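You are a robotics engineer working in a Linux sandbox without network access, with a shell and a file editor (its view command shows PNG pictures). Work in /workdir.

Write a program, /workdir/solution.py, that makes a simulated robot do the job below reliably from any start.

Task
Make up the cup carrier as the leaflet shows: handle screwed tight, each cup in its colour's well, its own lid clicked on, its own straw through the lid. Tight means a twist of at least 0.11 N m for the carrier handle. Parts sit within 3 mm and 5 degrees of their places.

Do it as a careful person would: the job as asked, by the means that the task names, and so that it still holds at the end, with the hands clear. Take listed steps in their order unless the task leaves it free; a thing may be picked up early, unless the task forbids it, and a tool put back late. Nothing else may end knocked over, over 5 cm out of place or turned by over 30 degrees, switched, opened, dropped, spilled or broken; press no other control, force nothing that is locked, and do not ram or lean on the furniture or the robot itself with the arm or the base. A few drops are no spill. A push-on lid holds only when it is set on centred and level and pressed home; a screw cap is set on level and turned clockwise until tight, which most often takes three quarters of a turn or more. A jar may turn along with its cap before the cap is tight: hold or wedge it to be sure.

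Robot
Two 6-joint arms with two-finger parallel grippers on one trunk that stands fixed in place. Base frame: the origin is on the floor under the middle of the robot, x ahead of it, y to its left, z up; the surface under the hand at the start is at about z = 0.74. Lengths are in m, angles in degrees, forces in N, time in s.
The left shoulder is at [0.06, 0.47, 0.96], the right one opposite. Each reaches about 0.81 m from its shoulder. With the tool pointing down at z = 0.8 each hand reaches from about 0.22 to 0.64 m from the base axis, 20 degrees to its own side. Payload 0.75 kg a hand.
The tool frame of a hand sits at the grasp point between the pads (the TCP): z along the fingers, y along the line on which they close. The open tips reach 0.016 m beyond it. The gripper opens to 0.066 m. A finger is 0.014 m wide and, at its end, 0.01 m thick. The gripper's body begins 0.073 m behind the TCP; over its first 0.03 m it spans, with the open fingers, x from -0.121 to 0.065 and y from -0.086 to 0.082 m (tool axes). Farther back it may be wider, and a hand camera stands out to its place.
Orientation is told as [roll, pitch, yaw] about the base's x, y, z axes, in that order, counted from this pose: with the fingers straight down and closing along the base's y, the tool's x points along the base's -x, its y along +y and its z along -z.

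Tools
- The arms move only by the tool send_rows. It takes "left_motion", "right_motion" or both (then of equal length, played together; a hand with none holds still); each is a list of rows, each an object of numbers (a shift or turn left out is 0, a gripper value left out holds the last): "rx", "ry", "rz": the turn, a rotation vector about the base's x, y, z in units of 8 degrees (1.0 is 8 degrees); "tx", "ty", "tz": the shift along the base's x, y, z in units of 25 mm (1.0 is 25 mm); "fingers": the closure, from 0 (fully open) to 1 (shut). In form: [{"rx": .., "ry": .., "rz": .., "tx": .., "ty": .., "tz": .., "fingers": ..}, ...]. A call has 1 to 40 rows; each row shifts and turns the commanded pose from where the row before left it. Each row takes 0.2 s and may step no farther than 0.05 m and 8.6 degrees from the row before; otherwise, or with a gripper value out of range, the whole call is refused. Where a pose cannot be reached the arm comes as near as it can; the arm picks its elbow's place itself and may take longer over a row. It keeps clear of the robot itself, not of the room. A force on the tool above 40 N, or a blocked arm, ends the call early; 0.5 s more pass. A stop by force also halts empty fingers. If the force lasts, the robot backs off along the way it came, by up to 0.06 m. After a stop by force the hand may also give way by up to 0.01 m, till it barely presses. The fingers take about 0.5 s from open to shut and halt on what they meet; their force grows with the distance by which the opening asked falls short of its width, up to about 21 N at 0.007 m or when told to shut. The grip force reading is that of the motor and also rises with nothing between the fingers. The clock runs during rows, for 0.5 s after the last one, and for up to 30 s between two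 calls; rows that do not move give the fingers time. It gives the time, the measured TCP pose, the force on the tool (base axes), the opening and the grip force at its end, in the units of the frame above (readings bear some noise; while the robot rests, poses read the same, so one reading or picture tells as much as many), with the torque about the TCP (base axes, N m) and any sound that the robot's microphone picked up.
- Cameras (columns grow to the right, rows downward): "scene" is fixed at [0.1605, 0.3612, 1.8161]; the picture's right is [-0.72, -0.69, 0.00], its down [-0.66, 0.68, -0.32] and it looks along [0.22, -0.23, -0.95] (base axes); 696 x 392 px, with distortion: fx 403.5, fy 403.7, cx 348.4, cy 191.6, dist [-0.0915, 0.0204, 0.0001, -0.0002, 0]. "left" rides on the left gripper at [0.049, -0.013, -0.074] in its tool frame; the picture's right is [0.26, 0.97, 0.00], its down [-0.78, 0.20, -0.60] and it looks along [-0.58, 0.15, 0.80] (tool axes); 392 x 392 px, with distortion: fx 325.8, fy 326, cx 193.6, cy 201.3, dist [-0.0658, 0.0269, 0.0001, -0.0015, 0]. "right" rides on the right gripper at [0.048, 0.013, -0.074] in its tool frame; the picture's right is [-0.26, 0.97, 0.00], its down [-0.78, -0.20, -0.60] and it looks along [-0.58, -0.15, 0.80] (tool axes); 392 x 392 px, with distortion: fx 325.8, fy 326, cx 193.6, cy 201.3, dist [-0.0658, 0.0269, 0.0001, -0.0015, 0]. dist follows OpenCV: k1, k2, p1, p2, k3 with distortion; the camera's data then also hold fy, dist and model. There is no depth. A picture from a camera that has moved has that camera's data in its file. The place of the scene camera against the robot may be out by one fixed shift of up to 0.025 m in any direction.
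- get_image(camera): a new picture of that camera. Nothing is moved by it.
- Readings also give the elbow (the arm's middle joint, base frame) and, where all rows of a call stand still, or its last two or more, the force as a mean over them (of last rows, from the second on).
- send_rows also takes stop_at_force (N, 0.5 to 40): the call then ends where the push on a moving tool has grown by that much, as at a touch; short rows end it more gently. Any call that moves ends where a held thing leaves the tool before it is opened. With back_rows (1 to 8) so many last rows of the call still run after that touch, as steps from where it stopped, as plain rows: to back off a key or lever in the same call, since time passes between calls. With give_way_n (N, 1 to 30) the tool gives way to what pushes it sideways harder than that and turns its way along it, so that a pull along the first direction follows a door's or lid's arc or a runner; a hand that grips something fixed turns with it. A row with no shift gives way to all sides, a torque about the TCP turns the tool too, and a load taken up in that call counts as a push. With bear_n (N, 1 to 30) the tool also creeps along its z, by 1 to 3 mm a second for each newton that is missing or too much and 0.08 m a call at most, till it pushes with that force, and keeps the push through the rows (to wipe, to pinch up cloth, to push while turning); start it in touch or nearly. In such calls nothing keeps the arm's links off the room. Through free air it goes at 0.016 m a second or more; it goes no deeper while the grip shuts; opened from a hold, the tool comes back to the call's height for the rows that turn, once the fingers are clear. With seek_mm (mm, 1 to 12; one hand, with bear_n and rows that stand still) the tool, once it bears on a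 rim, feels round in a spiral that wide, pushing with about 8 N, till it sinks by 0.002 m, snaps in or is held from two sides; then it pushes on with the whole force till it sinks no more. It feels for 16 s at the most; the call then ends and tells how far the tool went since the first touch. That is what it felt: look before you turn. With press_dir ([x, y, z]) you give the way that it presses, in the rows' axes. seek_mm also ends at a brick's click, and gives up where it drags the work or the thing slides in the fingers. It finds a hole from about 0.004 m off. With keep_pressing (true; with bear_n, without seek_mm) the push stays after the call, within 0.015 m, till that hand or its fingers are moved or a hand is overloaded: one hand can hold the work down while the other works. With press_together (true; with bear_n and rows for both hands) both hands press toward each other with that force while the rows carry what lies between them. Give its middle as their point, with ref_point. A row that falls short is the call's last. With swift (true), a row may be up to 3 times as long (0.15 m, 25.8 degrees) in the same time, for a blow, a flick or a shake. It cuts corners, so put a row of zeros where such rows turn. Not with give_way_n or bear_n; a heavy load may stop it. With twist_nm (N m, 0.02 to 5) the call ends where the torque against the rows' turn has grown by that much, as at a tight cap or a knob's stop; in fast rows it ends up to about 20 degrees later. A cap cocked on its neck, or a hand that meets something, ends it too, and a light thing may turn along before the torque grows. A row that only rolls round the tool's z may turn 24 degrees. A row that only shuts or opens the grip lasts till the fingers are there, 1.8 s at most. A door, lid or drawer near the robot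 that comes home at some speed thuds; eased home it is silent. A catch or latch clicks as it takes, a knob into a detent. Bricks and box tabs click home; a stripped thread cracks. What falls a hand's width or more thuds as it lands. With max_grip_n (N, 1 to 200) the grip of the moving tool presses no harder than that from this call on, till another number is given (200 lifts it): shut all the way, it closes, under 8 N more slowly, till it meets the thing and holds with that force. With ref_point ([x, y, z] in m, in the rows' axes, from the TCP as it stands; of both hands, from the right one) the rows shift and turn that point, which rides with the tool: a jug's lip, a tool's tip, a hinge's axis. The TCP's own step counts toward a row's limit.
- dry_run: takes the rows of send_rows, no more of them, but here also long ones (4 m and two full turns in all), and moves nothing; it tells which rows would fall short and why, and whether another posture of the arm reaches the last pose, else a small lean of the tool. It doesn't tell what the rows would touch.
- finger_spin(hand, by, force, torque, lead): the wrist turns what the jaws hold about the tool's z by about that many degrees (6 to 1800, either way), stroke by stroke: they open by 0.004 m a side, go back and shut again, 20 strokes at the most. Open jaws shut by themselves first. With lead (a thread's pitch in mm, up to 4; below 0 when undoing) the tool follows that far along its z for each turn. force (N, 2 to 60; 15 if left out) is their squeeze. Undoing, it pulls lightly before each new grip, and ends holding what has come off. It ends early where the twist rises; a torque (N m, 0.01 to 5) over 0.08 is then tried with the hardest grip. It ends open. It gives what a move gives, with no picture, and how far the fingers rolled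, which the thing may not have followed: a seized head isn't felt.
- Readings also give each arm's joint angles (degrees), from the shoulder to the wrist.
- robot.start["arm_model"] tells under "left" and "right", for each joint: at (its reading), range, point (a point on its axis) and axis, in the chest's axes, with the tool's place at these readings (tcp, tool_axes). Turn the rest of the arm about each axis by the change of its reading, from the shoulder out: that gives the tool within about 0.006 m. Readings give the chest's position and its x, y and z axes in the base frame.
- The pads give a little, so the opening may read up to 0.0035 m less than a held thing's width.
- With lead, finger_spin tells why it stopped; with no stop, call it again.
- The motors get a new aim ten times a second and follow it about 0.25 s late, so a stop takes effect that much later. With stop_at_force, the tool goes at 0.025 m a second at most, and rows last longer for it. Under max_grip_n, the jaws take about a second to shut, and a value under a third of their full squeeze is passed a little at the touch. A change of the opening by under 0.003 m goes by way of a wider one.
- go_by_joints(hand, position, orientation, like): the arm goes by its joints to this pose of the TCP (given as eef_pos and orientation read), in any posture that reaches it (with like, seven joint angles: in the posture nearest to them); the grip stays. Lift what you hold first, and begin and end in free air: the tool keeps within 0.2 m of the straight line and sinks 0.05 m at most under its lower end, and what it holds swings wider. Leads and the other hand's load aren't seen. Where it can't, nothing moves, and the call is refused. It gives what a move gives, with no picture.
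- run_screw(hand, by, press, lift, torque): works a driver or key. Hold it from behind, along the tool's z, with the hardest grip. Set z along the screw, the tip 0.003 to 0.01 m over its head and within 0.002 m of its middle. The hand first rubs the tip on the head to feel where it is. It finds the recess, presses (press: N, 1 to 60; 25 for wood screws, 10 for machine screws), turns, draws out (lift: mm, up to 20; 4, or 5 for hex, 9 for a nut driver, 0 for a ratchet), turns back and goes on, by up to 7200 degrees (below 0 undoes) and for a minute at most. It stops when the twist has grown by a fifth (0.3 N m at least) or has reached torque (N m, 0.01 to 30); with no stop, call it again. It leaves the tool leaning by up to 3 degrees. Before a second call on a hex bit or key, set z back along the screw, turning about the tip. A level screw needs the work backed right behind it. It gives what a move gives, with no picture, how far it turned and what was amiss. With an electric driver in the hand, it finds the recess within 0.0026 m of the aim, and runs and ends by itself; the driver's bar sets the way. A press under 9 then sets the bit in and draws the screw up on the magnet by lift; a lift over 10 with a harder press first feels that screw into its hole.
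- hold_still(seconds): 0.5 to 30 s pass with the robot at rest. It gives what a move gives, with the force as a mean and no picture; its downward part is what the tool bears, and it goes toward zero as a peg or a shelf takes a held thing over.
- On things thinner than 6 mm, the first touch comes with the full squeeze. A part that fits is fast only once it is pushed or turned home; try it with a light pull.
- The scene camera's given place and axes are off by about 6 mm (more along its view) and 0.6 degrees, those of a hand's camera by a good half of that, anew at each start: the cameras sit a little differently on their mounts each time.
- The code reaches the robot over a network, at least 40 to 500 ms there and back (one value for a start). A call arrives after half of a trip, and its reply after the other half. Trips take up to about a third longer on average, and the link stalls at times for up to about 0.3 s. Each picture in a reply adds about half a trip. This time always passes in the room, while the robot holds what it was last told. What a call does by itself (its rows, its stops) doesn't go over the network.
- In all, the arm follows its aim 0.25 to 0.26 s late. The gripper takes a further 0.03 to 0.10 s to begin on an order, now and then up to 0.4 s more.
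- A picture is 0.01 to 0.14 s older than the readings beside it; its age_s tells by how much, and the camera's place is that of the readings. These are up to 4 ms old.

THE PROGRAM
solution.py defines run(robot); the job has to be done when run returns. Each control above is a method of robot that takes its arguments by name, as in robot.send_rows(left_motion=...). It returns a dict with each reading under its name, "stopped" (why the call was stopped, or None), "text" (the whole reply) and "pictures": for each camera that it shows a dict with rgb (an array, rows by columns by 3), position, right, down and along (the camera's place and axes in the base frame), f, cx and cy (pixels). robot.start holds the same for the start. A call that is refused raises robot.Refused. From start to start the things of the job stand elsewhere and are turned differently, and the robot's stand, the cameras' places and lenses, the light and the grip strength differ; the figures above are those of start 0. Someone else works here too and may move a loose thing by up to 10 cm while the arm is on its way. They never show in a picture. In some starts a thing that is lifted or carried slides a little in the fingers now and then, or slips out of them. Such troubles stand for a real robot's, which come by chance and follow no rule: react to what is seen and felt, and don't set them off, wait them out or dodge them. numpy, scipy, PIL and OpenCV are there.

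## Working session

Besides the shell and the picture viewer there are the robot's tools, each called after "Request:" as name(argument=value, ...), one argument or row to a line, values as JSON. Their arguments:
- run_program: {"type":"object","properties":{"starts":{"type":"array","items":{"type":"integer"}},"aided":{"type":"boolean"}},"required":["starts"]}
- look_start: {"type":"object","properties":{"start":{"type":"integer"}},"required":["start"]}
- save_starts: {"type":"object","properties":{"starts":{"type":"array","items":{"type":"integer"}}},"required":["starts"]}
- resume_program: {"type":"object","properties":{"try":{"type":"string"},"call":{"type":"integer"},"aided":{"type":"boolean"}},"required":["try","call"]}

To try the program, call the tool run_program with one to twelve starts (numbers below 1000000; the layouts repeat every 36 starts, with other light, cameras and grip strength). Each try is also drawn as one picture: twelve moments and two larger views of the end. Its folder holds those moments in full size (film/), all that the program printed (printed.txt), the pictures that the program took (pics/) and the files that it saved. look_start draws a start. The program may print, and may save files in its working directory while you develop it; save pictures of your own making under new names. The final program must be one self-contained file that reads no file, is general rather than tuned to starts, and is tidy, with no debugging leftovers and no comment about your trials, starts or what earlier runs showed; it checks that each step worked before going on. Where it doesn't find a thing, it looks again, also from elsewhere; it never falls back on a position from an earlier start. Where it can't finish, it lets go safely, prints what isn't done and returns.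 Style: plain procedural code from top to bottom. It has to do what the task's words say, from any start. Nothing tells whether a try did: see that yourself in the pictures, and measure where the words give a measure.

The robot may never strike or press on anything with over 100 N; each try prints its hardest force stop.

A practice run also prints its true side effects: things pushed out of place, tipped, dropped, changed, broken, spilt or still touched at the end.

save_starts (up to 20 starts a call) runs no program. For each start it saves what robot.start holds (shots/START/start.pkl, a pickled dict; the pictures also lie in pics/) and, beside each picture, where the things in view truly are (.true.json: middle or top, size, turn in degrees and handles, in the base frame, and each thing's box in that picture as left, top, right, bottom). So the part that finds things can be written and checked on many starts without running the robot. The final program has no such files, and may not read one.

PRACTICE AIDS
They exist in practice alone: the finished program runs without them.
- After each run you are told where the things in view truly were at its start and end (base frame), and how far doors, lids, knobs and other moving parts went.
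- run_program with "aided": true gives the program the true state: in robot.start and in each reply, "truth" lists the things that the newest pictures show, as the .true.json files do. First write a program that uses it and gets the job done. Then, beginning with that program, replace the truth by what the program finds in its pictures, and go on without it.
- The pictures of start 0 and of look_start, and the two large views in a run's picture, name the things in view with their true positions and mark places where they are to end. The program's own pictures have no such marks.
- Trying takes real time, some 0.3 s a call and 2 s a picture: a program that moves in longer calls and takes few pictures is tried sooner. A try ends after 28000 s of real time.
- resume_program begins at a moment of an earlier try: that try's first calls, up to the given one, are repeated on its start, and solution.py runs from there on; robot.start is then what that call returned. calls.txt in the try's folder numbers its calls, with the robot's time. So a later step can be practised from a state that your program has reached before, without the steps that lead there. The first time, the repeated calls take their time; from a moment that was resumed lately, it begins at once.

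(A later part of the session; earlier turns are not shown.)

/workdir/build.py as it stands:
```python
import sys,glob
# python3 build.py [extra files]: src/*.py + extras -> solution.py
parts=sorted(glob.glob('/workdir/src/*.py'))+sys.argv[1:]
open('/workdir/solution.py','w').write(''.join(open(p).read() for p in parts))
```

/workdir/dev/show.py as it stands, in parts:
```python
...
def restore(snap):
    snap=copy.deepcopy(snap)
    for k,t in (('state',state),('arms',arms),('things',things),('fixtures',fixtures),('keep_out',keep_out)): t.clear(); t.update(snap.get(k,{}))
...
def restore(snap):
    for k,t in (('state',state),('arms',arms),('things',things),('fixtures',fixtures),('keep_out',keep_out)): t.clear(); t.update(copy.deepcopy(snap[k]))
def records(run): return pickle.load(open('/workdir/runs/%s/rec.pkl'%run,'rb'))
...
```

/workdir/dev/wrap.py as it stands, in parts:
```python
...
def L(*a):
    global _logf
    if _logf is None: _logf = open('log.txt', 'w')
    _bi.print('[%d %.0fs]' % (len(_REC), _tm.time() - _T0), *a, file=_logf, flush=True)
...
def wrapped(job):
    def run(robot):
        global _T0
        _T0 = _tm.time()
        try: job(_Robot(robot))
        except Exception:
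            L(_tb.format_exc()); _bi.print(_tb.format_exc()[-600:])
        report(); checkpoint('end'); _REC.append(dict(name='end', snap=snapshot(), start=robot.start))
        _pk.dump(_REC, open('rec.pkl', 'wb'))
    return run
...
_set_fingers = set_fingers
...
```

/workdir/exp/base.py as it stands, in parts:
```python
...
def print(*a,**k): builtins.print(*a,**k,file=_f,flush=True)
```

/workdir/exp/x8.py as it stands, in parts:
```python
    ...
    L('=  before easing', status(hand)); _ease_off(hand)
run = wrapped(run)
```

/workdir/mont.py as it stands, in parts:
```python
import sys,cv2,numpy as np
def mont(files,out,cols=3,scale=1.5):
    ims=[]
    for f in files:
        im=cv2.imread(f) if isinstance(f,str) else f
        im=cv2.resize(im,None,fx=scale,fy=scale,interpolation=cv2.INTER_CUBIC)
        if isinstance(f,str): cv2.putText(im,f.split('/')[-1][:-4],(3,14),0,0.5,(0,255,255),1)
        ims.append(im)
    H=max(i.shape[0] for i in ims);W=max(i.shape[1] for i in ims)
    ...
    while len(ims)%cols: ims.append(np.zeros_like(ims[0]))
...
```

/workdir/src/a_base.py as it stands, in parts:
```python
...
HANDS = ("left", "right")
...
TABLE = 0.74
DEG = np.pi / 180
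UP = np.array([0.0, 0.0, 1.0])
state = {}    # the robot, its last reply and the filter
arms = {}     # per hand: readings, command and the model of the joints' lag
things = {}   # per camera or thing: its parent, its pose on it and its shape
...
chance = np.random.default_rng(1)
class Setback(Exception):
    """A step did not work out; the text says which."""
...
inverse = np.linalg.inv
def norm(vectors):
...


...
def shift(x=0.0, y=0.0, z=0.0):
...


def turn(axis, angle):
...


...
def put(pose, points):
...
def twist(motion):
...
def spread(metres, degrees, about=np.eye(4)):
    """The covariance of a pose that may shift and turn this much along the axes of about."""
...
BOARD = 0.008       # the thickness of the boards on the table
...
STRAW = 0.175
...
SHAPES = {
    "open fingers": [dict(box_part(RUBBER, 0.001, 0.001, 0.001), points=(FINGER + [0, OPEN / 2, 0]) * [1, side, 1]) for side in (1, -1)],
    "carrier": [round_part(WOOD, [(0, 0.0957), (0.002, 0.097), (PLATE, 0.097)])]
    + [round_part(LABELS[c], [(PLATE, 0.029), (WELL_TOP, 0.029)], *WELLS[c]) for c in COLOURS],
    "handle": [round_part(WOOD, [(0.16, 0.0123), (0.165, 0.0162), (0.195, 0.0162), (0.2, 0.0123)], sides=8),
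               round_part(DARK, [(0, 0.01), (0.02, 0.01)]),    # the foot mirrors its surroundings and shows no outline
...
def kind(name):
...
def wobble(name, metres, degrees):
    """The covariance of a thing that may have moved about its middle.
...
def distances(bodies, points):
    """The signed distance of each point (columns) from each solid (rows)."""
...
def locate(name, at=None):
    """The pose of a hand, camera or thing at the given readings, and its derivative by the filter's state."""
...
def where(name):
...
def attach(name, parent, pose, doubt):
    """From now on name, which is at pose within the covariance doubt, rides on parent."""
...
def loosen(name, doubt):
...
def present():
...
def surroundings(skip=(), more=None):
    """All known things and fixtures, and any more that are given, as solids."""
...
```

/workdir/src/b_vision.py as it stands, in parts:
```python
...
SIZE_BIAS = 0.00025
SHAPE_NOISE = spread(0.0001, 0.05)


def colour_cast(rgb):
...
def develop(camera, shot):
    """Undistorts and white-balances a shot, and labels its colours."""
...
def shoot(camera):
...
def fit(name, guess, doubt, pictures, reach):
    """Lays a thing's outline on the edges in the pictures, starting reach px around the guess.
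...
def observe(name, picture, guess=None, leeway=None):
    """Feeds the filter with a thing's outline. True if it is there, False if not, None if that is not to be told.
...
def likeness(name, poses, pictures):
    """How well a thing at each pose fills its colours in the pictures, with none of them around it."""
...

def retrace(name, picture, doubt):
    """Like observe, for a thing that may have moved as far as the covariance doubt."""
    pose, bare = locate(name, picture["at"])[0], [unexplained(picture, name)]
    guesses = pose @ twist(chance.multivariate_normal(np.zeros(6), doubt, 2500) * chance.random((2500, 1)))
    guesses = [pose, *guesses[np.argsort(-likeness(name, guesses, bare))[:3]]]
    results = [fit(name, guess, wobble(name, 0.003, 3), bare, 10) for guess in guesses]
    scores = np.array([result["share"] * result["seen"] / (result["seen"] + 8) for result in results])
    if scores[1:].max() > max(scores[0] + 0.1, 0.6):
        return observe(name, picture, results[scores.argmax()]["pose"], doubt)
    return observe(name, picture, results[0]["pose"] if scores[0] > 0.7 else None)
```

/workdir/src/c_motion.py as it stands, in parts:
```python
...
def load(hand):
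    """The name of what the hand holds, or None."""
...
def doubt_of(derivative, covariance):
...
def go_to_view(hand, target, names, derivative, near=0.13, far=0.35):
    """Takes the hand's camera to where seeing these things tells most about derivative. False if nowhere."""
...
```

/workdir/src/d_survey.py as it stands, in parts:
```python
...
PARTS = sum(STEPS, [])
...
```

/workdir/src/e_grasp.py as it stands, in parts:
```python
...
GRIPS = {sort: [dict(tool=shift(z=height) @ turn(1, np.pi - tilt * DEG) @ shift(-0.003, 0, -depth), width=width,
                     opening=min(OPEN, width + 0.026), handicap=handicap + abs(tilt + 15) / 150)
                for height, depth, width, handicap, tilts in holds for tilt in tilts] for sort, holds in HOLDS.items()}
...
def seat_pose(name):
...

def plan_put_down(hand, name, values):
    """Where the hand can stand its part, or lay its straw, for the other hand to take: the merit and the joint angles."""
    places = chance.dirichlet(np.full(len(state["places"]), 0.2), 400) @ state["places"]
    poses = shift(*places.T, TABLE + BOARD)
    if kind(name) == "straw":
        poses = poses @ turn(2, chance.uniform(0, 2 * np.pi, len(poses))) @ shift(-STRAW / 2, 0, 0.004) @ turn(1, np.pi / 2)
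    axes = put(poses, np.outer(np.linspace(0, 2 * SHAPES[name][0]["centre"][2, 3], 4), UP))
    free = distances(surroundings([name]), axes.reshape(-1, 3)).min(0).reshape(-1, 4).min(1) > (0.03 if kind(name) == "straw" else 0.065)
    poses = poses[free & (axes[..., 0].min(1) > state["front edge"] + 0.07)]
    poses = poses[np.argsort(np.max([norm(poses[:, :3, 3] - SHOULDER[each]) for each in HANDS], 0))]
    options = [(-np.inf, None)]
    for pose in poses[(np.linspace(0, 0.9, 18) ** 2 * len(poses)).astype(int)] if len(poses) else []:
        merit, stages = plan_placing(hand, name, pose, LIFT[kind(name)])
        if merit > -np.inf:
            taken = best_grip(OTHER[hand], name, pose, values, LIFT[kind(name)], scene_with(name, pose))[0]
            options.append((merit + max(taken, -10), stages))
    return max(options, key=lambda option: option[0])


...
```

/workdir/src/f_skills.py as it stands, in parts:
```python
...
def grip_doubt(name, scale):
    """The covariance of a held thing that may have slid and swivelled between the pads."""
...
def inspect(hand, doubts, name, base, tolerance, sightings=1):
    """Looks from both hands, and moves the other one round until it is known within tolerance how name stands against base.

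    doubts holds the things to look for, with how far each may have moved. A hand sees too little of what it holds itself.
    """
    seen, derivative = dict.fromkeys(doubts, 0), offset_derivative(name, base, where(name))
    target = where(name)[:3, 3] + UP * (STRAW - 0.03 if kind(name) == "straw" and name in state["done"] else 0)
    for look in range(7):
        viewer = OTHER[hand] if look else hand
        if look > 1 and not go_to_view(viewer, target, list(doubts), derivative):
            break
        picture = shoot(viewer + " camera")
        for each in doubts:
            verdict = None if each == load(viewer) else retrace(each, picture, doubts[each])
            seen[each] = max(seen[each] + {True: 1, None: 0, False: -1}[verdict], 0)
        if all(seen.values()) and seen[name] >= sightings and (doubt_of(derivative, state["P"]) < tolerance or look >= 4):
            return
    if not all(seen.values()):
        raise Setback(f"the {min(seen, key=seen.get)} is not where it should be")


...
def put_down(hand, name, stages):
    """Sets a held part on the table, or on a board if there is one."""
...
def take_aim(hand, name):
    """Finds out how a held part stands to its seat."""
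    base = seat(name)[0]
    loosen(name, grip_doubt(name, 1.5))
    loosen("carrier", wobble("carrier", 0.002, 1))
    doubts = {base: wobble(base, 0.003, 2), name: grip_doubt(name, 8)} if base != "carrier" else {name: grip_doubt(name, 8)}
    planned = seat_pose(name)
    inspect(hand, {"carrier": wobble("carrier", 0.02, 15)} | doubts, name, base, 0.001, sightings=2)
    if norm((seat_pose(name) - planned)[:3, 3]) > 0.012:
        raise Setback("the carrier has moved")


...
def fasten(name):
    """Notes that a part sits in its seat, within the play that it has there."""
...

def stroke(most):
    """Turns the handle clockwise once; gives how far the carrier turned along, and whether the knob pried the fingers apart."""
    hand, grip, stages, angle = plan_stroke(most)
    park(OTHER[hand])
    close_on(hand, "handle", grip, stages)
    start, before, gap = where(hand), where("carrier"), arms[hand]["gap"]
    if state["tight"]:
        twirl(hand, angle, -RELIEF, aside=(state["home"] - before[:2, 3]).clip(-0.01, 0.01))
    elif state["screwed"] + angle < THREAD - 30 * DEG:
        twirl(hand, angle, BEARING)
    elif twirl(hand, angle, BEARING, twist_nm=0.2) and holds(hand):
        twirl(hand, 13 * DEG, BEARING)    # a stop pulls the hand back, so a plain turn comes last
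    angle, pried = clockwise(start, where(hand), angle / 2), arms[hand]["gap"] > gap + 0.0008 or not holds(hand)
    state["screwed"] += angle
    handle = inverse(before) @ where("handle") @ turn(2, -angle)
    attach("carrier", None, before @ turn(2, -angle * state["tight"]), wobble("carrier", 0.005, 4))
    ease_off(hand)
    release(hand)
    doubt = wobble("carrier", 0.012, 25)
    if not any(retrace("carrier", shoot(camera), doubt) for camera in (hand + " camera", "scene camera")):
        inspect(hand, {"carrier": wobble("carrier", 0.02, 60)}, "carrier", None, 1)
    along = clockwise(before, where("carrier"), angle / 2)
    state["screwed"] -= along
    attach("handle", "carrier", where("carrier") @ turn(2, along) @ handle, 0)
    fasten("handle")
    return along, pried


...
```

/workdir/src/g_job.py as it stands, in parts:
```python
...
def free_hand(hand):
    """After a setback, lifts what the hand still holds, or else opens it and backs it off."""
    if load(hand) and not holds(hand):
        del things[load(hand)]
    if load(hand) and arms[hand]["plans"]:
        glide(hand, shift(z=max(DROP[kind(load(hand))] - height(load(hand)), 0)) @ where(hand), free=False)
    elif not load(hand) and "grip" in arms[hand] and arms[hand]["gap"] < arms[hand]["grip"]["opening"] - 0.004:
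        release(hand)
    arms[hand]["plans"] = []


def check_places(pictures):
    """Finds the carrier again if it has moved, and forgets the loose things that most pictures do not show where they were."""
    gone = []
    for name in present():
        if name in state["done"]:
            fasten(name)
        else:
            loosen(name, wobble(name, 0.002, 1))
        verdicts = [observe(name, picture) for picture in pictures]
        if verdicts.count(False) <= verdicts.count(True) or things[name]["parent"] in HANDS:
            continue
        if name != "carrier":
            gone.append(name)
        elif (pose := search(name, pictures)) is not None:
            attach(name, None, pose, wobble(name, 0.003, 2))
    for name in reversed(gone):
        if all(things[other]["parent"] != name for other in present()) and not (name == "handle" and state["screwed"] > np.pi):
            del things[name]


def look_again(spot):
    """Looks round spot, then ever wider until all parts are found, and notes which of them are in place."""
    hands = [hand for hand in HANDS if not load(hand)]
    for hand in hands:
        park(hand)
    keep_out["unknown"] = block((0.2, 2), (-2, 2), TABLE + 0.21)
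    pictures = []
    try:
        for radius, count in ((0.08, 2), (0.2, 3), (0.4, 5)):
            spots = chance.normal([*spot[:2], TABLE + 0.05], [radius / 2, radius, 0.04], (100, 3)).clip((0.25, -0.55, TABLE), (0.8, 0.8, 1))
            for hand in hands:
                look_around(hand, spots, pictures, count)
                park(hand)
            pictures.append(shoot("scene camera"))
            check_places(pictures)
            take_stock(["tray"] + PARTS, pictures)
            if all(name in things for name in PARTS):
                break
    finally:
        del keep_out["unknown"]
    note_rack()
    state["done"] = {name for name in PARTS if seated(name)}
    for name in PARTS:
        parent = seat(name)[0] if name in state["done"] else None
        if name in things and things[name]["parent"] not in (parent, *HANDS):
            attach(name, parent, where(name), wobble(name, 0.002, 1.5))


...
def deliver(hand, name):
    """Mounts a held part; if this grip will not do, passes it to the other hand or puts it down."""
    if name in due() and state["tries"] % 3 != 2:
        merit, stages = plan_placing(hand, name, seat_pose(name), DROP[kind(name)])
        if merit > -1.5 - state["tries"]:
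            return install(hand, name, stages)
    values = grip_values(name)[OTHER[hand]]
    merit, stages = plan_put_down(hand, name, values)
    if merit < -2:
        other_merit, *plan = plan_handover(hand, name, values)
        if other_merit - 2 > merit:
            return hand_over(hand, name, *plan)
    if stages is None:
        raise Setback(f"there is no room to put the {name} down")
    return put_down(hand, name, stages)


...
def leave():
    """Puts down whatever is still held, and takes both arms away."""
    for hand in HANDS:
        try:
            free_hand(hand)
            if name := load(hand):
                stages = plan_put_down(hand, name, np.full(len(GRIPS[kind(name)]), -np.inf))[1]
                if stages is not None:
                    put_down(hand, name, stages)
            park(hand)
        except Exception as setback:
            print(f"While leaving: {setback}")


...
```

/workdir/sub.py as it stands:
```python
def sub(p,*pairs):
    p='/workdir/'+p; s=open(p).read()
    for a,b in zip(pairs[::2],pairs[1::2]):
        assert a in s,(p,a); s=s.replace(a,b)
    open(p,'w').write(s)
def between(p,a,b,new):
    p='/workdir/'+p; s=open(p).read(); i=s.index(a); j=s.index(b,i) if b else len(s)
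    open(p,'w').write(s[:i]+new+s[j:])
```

View /workdir/v/a.png

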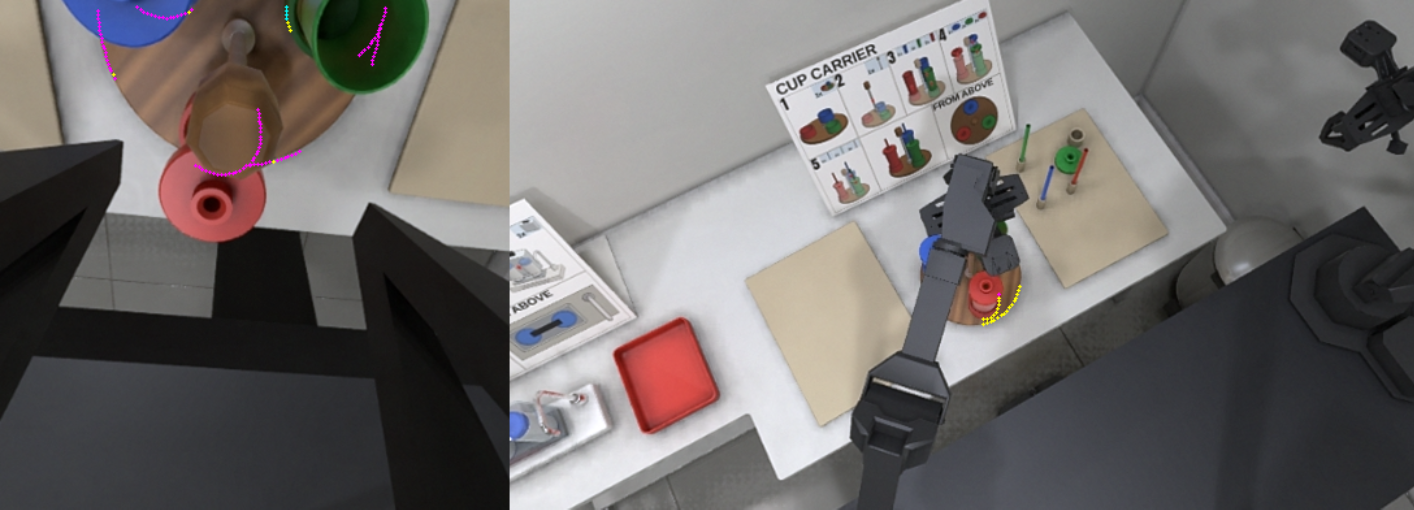

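```bash
cd /workdir; python3 - <<'E'
from sub import *
s=open('src/b_vision.py').read()
s+='''

def assembly():
    """The carrier, and the cups and lids that ride on it."""
    return ["carrier"] + [name for name in present() if name in state["done"] and kind(name) in ("cup", "lid")]


def agreement(names, pictures):
    """The share of the things' outlines that the pictures show about where the filter has them."""
    results = [fit(name, where(name), wobble(name, 0.002, 2), [picture], 8) for name in names for picture in pictures]
    return sum(result["share"] * result["seen"] for result in results) / (sum(result["seen"] for result in results) + 15)


def retrace_carrier(pictures, doubt):
    """Shifts the carrier's estimate within the covariance doubt, if it and what rides on it fit clearly better elsewhere."""
    names, start = assembly(), where("carrier")
    for picture in pictures:
        picture["pose"] = locate(picture["camera"], picture["at"])[0]
    before, best = agreement(names, pictures), start
    if before > 0.7:
        return
    for scale in (1, 0.2, 0.07):
        guesses = scattered(best, doubt * scale ** 2)
        best = guesses[sum(likeness(name, guesses @ inverse(start) @ where(name), pictures) for name in names).argmax()]
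    things["carrier"]["base"] = best
    if agreement(names, pictures) > max(before + 0.1, 0.55):
        attach("carrier", None, best, wobble("carrier", 0.004, 3))
    else:
        things["carrier"]["base"] = start
'''
open('src/b_vision.py','w').write(s)
sub('src/b_vision.py',
'''def retrace(name, picture, doubt):''','''def scattered(pose, doubt):
    return pose @ twist(chance.multivariate_normal(np.zeros(6), doubt, 2500) * chance.random((2500, 1)))


def retrace(name, picture, doubt):''',
'''    guesses = pose @ twist(chance.multivariate_normal(np.zeros(6), doubt, 2500) * chance.random((2500, 1)))
''','''    guesses = scattered(pose, doubt)
''')
E
python3 build.py; cd dev; cat > t48.py <<'E'
from show import *
import re
for run in sys.argv[1:]:
    R=records(run); out=[]
    idx=[int(m.group(1)) for m in re.finditer(r'\[(\d+) \d+s\] == stroke along',open('/workdir/runs/%s/log.txt'%run).read())]
    t0=time.time()
    for i in idx:
        j=i-1
        while R[j]['name']!='send_rows': j-=1
        restore(R[j+1]['snap']); s='%d'%(j+2)
        if not state['tight']: continue
        tr=[t['yaw'] for k in range(j,min(j+12,len(R)-1)) for t in R[k]['r'].get('truth',[]) if t['name']=='cup carrier'][0]
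        yaw=lambda: (np.degrees(np.arctan2(where('carrier')[1,0],where('carrier')[0,0]))-tr+180)%360-180
        s+=' pre %.0f'%yaw()
        for r in R[j+1:i]:
            cam=r['k']['camera']; pic=develop(cam+' camera',r['r']['pictures'][cam])
            retrace_carrier([pic],wobble('carrier',0.015,30)); y1=yaw(); v=[observe(n,pic) for n in assembly()]
            s+=' %s %.0f>%.1f %d/%d sd%.1f'%(cam[0],y1,yaw(),v.count(True),v.count(False),doubt_of(locate('carrier')[1][5:],state['P'])/DEG)
        print(run,s)
    print(time.time()-t0)
E
python3 t48.py 028_start49 027_start50 028_start55 028_start68
```

```text
028_start49 240 pre -3 l -3>-0.4 2/0 sd0.3
028_start49 344 pre -38 l -3>0.3 4/0 sd0.2 s 0>0.3 0/0 sd0.2
2.3074214458465576
027_start50 384 pre -23 l -23>-23.5 0/0 sd4.0 s -23>-0.7 1/0 sd0.3
027_start50 397 pre -20 l -20>-20.0 0/0 sd4.0 s -20>-0.6 2/0 sd0.3
027_start50 410 pre 0 l 0>-0.1 2/0 sd0.1
027_start50 453 pre -1 l -1>0.4 1/0 sd2.8 s 0>0.2 1/0 sd0.3
027_start50 467 pre -4 l -4>-4.4 0/0 sd4.0 s -4>-0.2 1/0 sd0.3
027_start50 566 pre -16 l -16>-3.8 2/0 sd1.5 s -4>-0.6 2/0 sd0.3
027_start50 579 pre -29 l -29>-28.7 0/0 sd4.0 s -4>-0.4 2/0 sd0.3
027_start50 618 pre -14 l -14>-10.5 1/0 sd2.8 s -10>-1.1 2/0 sd0.3
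027_start50 631 pre 0 l 0>-0.1 1/0 sd3.2 s -0>-0.1 2/0 sd0.3
027_start50 711 pre -15 l -15>-15.0 0/0 sd4.0 s -3>-0.7 3/0 sd0.2
027_start50 727 pre -12 l -12>-0.5 2/0 sd0.4 s -0>-0.5 2/0 sd0.2
027_start50 740 pre -7 l -7>-5.1 1/0 sd2.6 s -5>-0.6 2/0 sd0.3
027_start50 791 pre -27 l -27>-27.1 0/2 sd4.0 s 0>-0.9 3/0 sd0.2
027_start50 805 pre -12 l -12>0.9 2/0 sd0.5 s 1>0.3 2/0 sd0.2
15.028300285339355
028_start55 366 pre -2 l -2>-4.8 1/0 sd2.4
028_start55 463 pre 0 l 0>0.1 2/0 sd0.3 s 0>-0.2 2/0 sd0.2
028_start55 479 pre -1 r -1>0.2 2/0 sd0.3 s 0>0.0 2/0 sd0.3
028_start55 597 pre -18 l -6>-3.6 3/0 sd0.3 s -4>-1.4 2/0 sd0.3
028_start55 610 pre -2 l -2>-2.8 1/0 sd2.7
5.252207279205322
028_start68 355 pre -4 l -4>-5.2 1/0 sd2.6 s -5>-0.7 3/0 sd0.3
028_start68 368 pre -0 l -0>6.8 1/0 sd2.8 s 7>-0.3 2/0 sd0.3
028_start68 383 pre -4 r -4>-1.1 3/0 sd0.1
028_start68 464 pre -4 l -4>0.4 1/0 sd2.7 s 0>0.2 2/0 sd0.3
028_start68 611 pre -4 l -4>-0.5 2/0 sd0.4 s -0>-0.6 2/0 sd0.2
028_start68 630 pre -1 r -1>-0.2 2/0 sd0.3
4.949735879898071
```

```bash
cd /workdir; python3 - <<'E'
from sub import *
between('src/b_vision.py','def agreement(names, pictures):',None,
'''def agreement(names, pictures):
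    """How many points of the things' outlines the pictures show about where the filter has them, and how many they do not."""
    results = [fit(name, where(name), wobble(name, 0.002, 2), [picture], 8) for name in names for picture in pictures]
    return sum(result["seen"] * np.array([result["share"], 1 - result["share"]]) for result in results)


def retrace_carrier(pictures, doubt):
    """Shifts the carrier's estimate within the covariance doubt, if it and what rides on it fit clearly better elsewhere."""
    names, start = assembly(), where("carrier")
    for picture in pictures:
        picture["pose"] = locate(picture["camera"], picture["at"])[0]
    (hits, misses), best = agreement(names, pictures), start
    if misses < 0.4 * hits + 5:
        return
    for scale in (1, 0.2, 0.07):
        guesses = scattered(best, doubt * scale ** 2)
        best = guesses[sum(likeness(name, guesses @ inverse(start) @ where(name), pictures) for name in names).argmax()]
    things["carrier"]["base"] = best
    better, worse = agreement(names, pictures)
    if better > worse + 20 and better / (better + worse) > hits / (hits + misses) + 0.15:
        attach("carrier", None, best, wobble("carrier", 0.004, 3))
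    else:
        things["carrier"]["base"] = start
''')
sub('src/f_skills.py',
'''        picture = shoot(viewer + " camera")
        for each in doubts:
''','''        picture = shoot(viewer + " camera")
        retrace_carrier([picture], wobble("carrier", 0.03, 20))
        if "carrier" not in doubts:
            observe("carrier", picture)
        for each in doubts:
''',
'''    doubts = {base: wobble(base, 0.003, 2), name: grip_doubt(name, 8)} if base != "carrier" else {name: grip_doubt(name, 8)}
    planned = seat_pose(name)
    inspect(hand, {"carrier": wobble("carrier", 0.02, 15)} | doubts, name, base, 0.001, sightings=2)
''','''    planned = seat_pose(name)
    inspect(hand, {base: wobble(base, 0.003, 2), name: grip_doubt(name, 8)}, name, base, 0.001, sightings=2)
''',
'''    doubt = wobble("carrier", 0.012, 25)
    if not any(retrace("carrier", shoot(camera), doubt) for camera in (hand + " camera", "scene camera")):
        inspect(hand, {"carrier": wobble("carrier", 0.02, 60)}, "carrier", None, 1)
''','''    read_carrier(hand)
''',
'''def stroke(most):''','''def read_carrier(hand):
    """Looks until it is known how the carrier is turned."""
    verdicts = []
    for look in range(6):
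        turning = locate("carrier")[1][5:]
        if look > 1:
            go_to_view(hand, where("carrier")[:3, 3] + 0.05 * UP, ["carrier"], turning, 0.25, 0.45)
        picture = shoot("scene camera" if look == 1 else hand + " camera")
        retrace_carrier([picture], wobble("carrier", 0.015, 30 + 8 * look))
        verdicts = verdicts[:look == 1 and None] + [observe(name, picture) for name in assembly()]
        if look and verdicts.count(True) > verdicts.count(False) and doubt_of(turning, state["P"]) < DEG:
            return
    raise Setback("the carrier is not where it should be")


def stroke(most):''')
sub('src/f_skills.py',
'''    verdicts = []
    for look in range(6):''','''    balance = 0
    for look in range(6):''',
'''        verdicts = verdicts[:look == 1 and None] + [observe(name, picture) for name in assembly()]
        if look and verdicts.count(True) > verdicts.count(False) and doubt_of(turning, state["P"]) < DEG:''',
'''        balance = max(balance, 0) + sum(VOTES[observe(name, picture)] for name in assembly())
        if look and balance > 0 and doubt_of(turning, state["P"]) < DEG:''',
'''seen[each] + {True: 1, None: 0, False: -1}[verdict]''','''seen[each] + VOTES[verdict]''')
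sub('src/b_vision.py','''SHAPE_NOISE = spread(0.0001, 0.05)
''','''SHAPE_NOISE = spread(0.0001, 0.05)
VOTES = {True: 1, None: 0, False: -1}    # for a thing being where it is looked for
''')
between('src/g_job.py','def check_places(pictures):','def look_again(spot):',
'''def check_places(pictures):
    """Finds the carrier again if it has moved, and forgets the loose things that most pictures do not show where they were."""
    retrace_carrier(pictures, wobble("carrier", 0.07, 60))
    gone = []
    for name in present():
        if name in state["done"]:
            fasten(name)
        else:
            loosen(name, wobble(name, 0.002, 1))
        if sum(VOTES[observe(name, picture)] for picture in pictures) < 0 and name != "carrier" and things[name]["parent"] not in HANDS:
            gone.append(name)
    for name in reversed(gone):
        if all(things[other]["parent"] != name for other in present()) and not (name == "handle" and state["screwed"] > np.pi):
            del things[name]


''')
E
python3 build.py; cd dev; python3 t48.py 028_start49 027_start50 | cut -c1-90; grep -n "close_on\b" -A12 ../src/f_skills.py | sed -n 1,3p
```

```text
028_start49 240 pre -3 l -3>-0.4 2/0 sd0.3
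028_start49 344 pre -38 l -3>0.3 4/0 sd0.2 s 0>0.3 0/0 sd0.2
1.9698739051818848
027_start50 384 pre -23 l -23>-23.5 0/0 sd4.0 s -23>-0.7 1/0 sd0.3
027_start50 397 pre -20 l -20>-20.0 0/0 sd4.0 s -20>-0.6 2/0 sd0.3
027_start50 410 pre 0 l 0>-0.1 2/0 sd0.1
027_start50 453 pre -1 l -1>0.4 1/0 sd2.8 s 0>0.2 1/0 sd0.3
027_start50 467 pre -4 l -4>-4.4 0/0 sd4.0 s -4>-0.2 1/0 sd0.3
027_start50 566 pre -16 l -16>-3.8 2/0 sd1.5 s -4>-0.6 2/0 sd0.3
027_start50 579 pre -29 l -29>-28.7 0/0 sd4.0 s -2>-0.4 2/0 sd0.3
027_start50 618 pre -14 l -14>-10.5 1/0 sd2.8 s -10>-1.1 2/0 sd0.3
027_start50 631 pre 0 l 0>-0.1 1/0 sd3.2 s -0>-0.1 2/0 sd0.3
027_start50 711 pre -15 l -15>-15.0 0/0 sd4.0 s -3>-0.7 3/0 sd0.2
027_start50 727 pre -12 l -12>-0.5 2/0 sd0.4 s -0>-0.5 2/0 sd0.2
027_start50 740 pre -7 l -7>-5.1 1/0 sd2.6 s -5>-0.6 2/0 sd0.3
027_start50 791 pre -27 l -27>-27.1 0/2 sd4.0 s -0>-1.0 3/0 sd0.2
027_start50 805 pre -12 l -12>0.9 2/0 sd0.5 s 1>0.3 2/0 sd0.2
13.098734140396118
77:def close_on(hand, name, grip, stages):
78-    """Goes to stand off a thing, steers in by sight, and closes the fingers on it."""
79-    planned, goal = where(name), tool(hand, stages[0])
```

```bash
cd /workdir; cat > dev/moved.py <<'E'
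import sys,pickle,glob,numpy as np
for f in sorted(sum([glob.glob('/workdir/runs/%s*/rec.pkl'%a) for a in sys.argv[1:]],[])):
    R=pickle.load(open(f,'rb')); known={}; out=[]
    recs=[dict(name='get_image',r=R[-1]['start'])]+R[:-1]; hands=[]
    for i,r in enumerate(recs):
        for h in ('left','right'):
            if h+'_eef_pos' in r['r']: hands.append(r['r'][h+'_eef_pos'])
        if r['name']!='get_image': continue
        for t in r['r'].get('truth',[]):
            if t['name'] not in ('cup carrier','juice cup','cup lid','cup straw','carrier handle','lid board','cup board','scrap tray'): continue
            c=np.array(t['centre']); L=known.setdefault(t['name'],[]); n=3 if t['name'] in('juice cup','cup lid','cup straw') else 1
            d=[np.linalg.norm(c-k) for k in L]
            near=min(np.linalg.norm(np.array(hands[-60:])-c,axis=1))
            if (not d or min(d)>0.015):
                if len(L)>=n and near>0.13: out.append('%d %s %s'%(i,t['name'],(c*1e3).round()))
                L.append(c)
    print(f[14:25],out[:4])
E
python3 dev/moved.py 023 024 025 026 027 028
```

```text
023_start0/ ['174 cup carrier [363. 138. 763.]']
023_start9/ ['373 cup carrier [443. -18. 763.]', '422 cup carrier [425. -19. 763.]', '715 juice cup [496. -25. 813.]', '763 cup carrier [431. -34. 763.]']
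024_start20 ['224 cup carrier [496. 123. 763.]', '238 cup carrier [504. 139. 763.]', '268 cup carrier [489. 147. 763.]', '284 juice cup [482. 456. 807.]']
024_start26 []
025_start20 ['149 cup carrier [468.  88. 763.]', '235 cup carrier [473. 111. 763.]', '307 juice cup [551. 111. 813.]', '464 juice cup [550. 127. 813.]']
025_start62 ['398 juice cup [415. 168. 813.]']
026_start47 []
026_start54 ['90 carrier handle [537. 276. 760.]', '669 cup straw [494. 246. 758.]']
027_start50 ['410 juice cup [632.  78. 813.]', '453 juice cup [652.  24. 813.]', '618 juice cup [599. -32. 813.]', '711 juice cup [637. -11. 813.]']
027_start54 []
028_start38 ['223 cup carrier [475.  60. 763.]']
028_start49 ['163 cup carrier [432. 103. 763.]', '344 juice cup [470. 135. 813.]']
028_start55 ['366 juice cup [503.   6. 813.]', '479 juice cup [477. -29. 813.]', '610 juice cup [493.  54. 813.]']
028_start68 ['264 cup carrier [461.  -3. 763.]', '355 juice cup [535.   5. 813.]', '368 juice cup [535.  37. 813.]', '383 juice cup [477. -77. 813.]']
```

```bash
cd /workdir; python3 - <<'E'
from sub import *
sub('src/e_grasp.py',
'''def plan_put_down(hand, name, values):
    """Where the hand can stand its part, or lay its straw, for the other hand to take: the merit and the joint angles."""
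    places = chance.dirichlet(np.full(len(state["places"]), 0.2), 400) @ state["places"]
    poses = shift(*places.T, TABLE + BOARD)
    if kind(name) == "straw":
        poses = poses @ turn(2, chance.uniform(0, 2 * np.pi, len(poses))) @ shift(-STRAW / 2, 0, 0.004) @ turn(1, np.pi / 2)
    axes = put(poses, np.outer(np.linspace(0, 2 * SHAPES[name][0]["centre"][2, 3], 4), UP))
''','''def plan_put_down(hand, name, values, tilt):
    """Where the hand can put its part down at this tilt, for the other hand to take: the merit and the joint angles."""
    points = np.vstack([part["points"] for part in SHAPES[name]])
    length = points[:, 2].max()
    lying = turn(1, tilt) @ shift(z=-length / 2)
    places = chance.dirichlet(np.full(len(state["places"]), 0.2), 400) @ state["places"]
    poses = shift(*places.T, TABLE + BOARD - put(lying, points)[:, 2].min()) @ turn(2, chance.uniform(0, 2 * np.pi, len(places))) @ lying
    axes = put(poses, np.outer(np.linspace(0, length, 4), UP))
''')
sub('src/g_job.py',
'''    merit, stages = plan_put_down(hand, name, values)
''','''    merit, stages = plan_put_down(hand, name, values, np.pi / 2 if kind(name) == "straw" else 0)
''',
'''            if name := load(hand):
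                stages = plan_put_down(hand, name, np.full(len(GRIPS[kind(name)]), -np.inf))[1]
                if stages is not None:
                    put_down(hand, name, stages)
''','''            for tilt in np.array([0, 90, 45, 135, 180]) * DEG:
                if (name := load(hand)) and (kind(name) != "straw" or tilt):
                    stages = plan_put_down(hand, name, np.full(len(GRIPS[kind(name)]), -np.inf), tilt)[1]
                    if stages is not None:
                        put_down(hand, name, stages)
''',
'''        del things[load(hand)]
''','''        state["spot"] = things.pop(load(hand)) and where(hand)[:3, 3]
''')
sub('src/g_job.py','''        state["spot"] = things.pop(load(hand)) and where(hand)[:3, 3]
''','''        del things[load(hand)]
        state["spot"] = where(hand)[:3, 3]
''')
s=open('exp/x8.py').read()
s=s.replace("run = wrapped(run)\n",'''# ---- injected troubles for start numbers 1000..1999
_START = int(_os.getcwd().split('start')[-1]) if '_start' in _os.getcwd() else 0
_R = np.random.default_rng(_START)
_DROP = list(_R.choice(PARTS, 2, replace=False)) if 1000 <= _START < 2000 else []
_MOVE = list(_R.choice(PARTS[:7], 1)) if 1000 <= _START < 2000 else []
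_SHIFT = list(_R.choice(PARTS, 1)) if 1000 <= _START < 2000 else []
_send = send
def send(hand, poses, **o):
    n = load(hand)
    if n in _DROP and len(poses) > 14:
        _DROP.remove(n); k = int(_R.integers(3, len(poses) - 4)); _send(hand, poses[:k])
        L('== INJECT drop', n, (where(n)[:3, 3] * 1e3).round())
        _set_fingers(hand, arms[hand]['gap'] + 0.02); _set_fingers(hand, 0)
        for h in HANDS: arms[h]['in_step'] = False
        return 'held thing left the tool (injected)'
    return _send(hand, poses, **o)
_pick = pick
def pick(name):
    for todo, n in ((_MOVE, name), (_SHIFT, 'carrier')):
        if name in todo:
            todo.remove(name)
            for _ in range(100):
                d = _R.normal(size=2); d *= _R.uniform(0.03, 0.1 if n != 'carrier' else 0.06) / norm(d)
                c = (where(n) @ SHAPES[n][0]['centre'])[:3, 3]
                T = shift(*(c[:2] + d)) @ turn(2, _R.uniform(-.4, .4)) @ shift(*-c[:2]) @ where(n)
                if distances(surroundings([n, *(state['done'] if n == 'carrier' else [])]), (T @ SHAPES[n][0]['centre'])[None, :3, 3]).min() > (0.1 if n == 'carrier' else 0.06) and c[0] + d[0] > state['front edge'] + 0.08:
                    things[n]['base'] = T; L('== INJECT move', n, (d * 1e3).round()); break
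    return _pick(name)
run = wrapped(run)
''')
open('exp/x8.py','w').write(s)
sub('dev/wrap.py',"_pk.dump(_REC, open('rec.pkl', 'wb'))","_pk.dump(_REC, open('rec.pkl', 'wb'))")
E
python3 build.py dev/wrap.py exp/x8.py && python3 -c "import solution" && echo ok; du -sh runs; df -h . | tail -1; free -m | head -2; ls -la runs/028_start68/rec.pkl
```

```text
ok
2.6G	runs
/dev/vda        252G  4.4G   77G   6% /
               total        used        free      shared  buff/cache   available
Mem:            3987         356        1975          13        1880        3630
-rw-r--r-- 1 agent agent 140110767 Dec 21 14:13 runs/028_start68/rec.pkl
```

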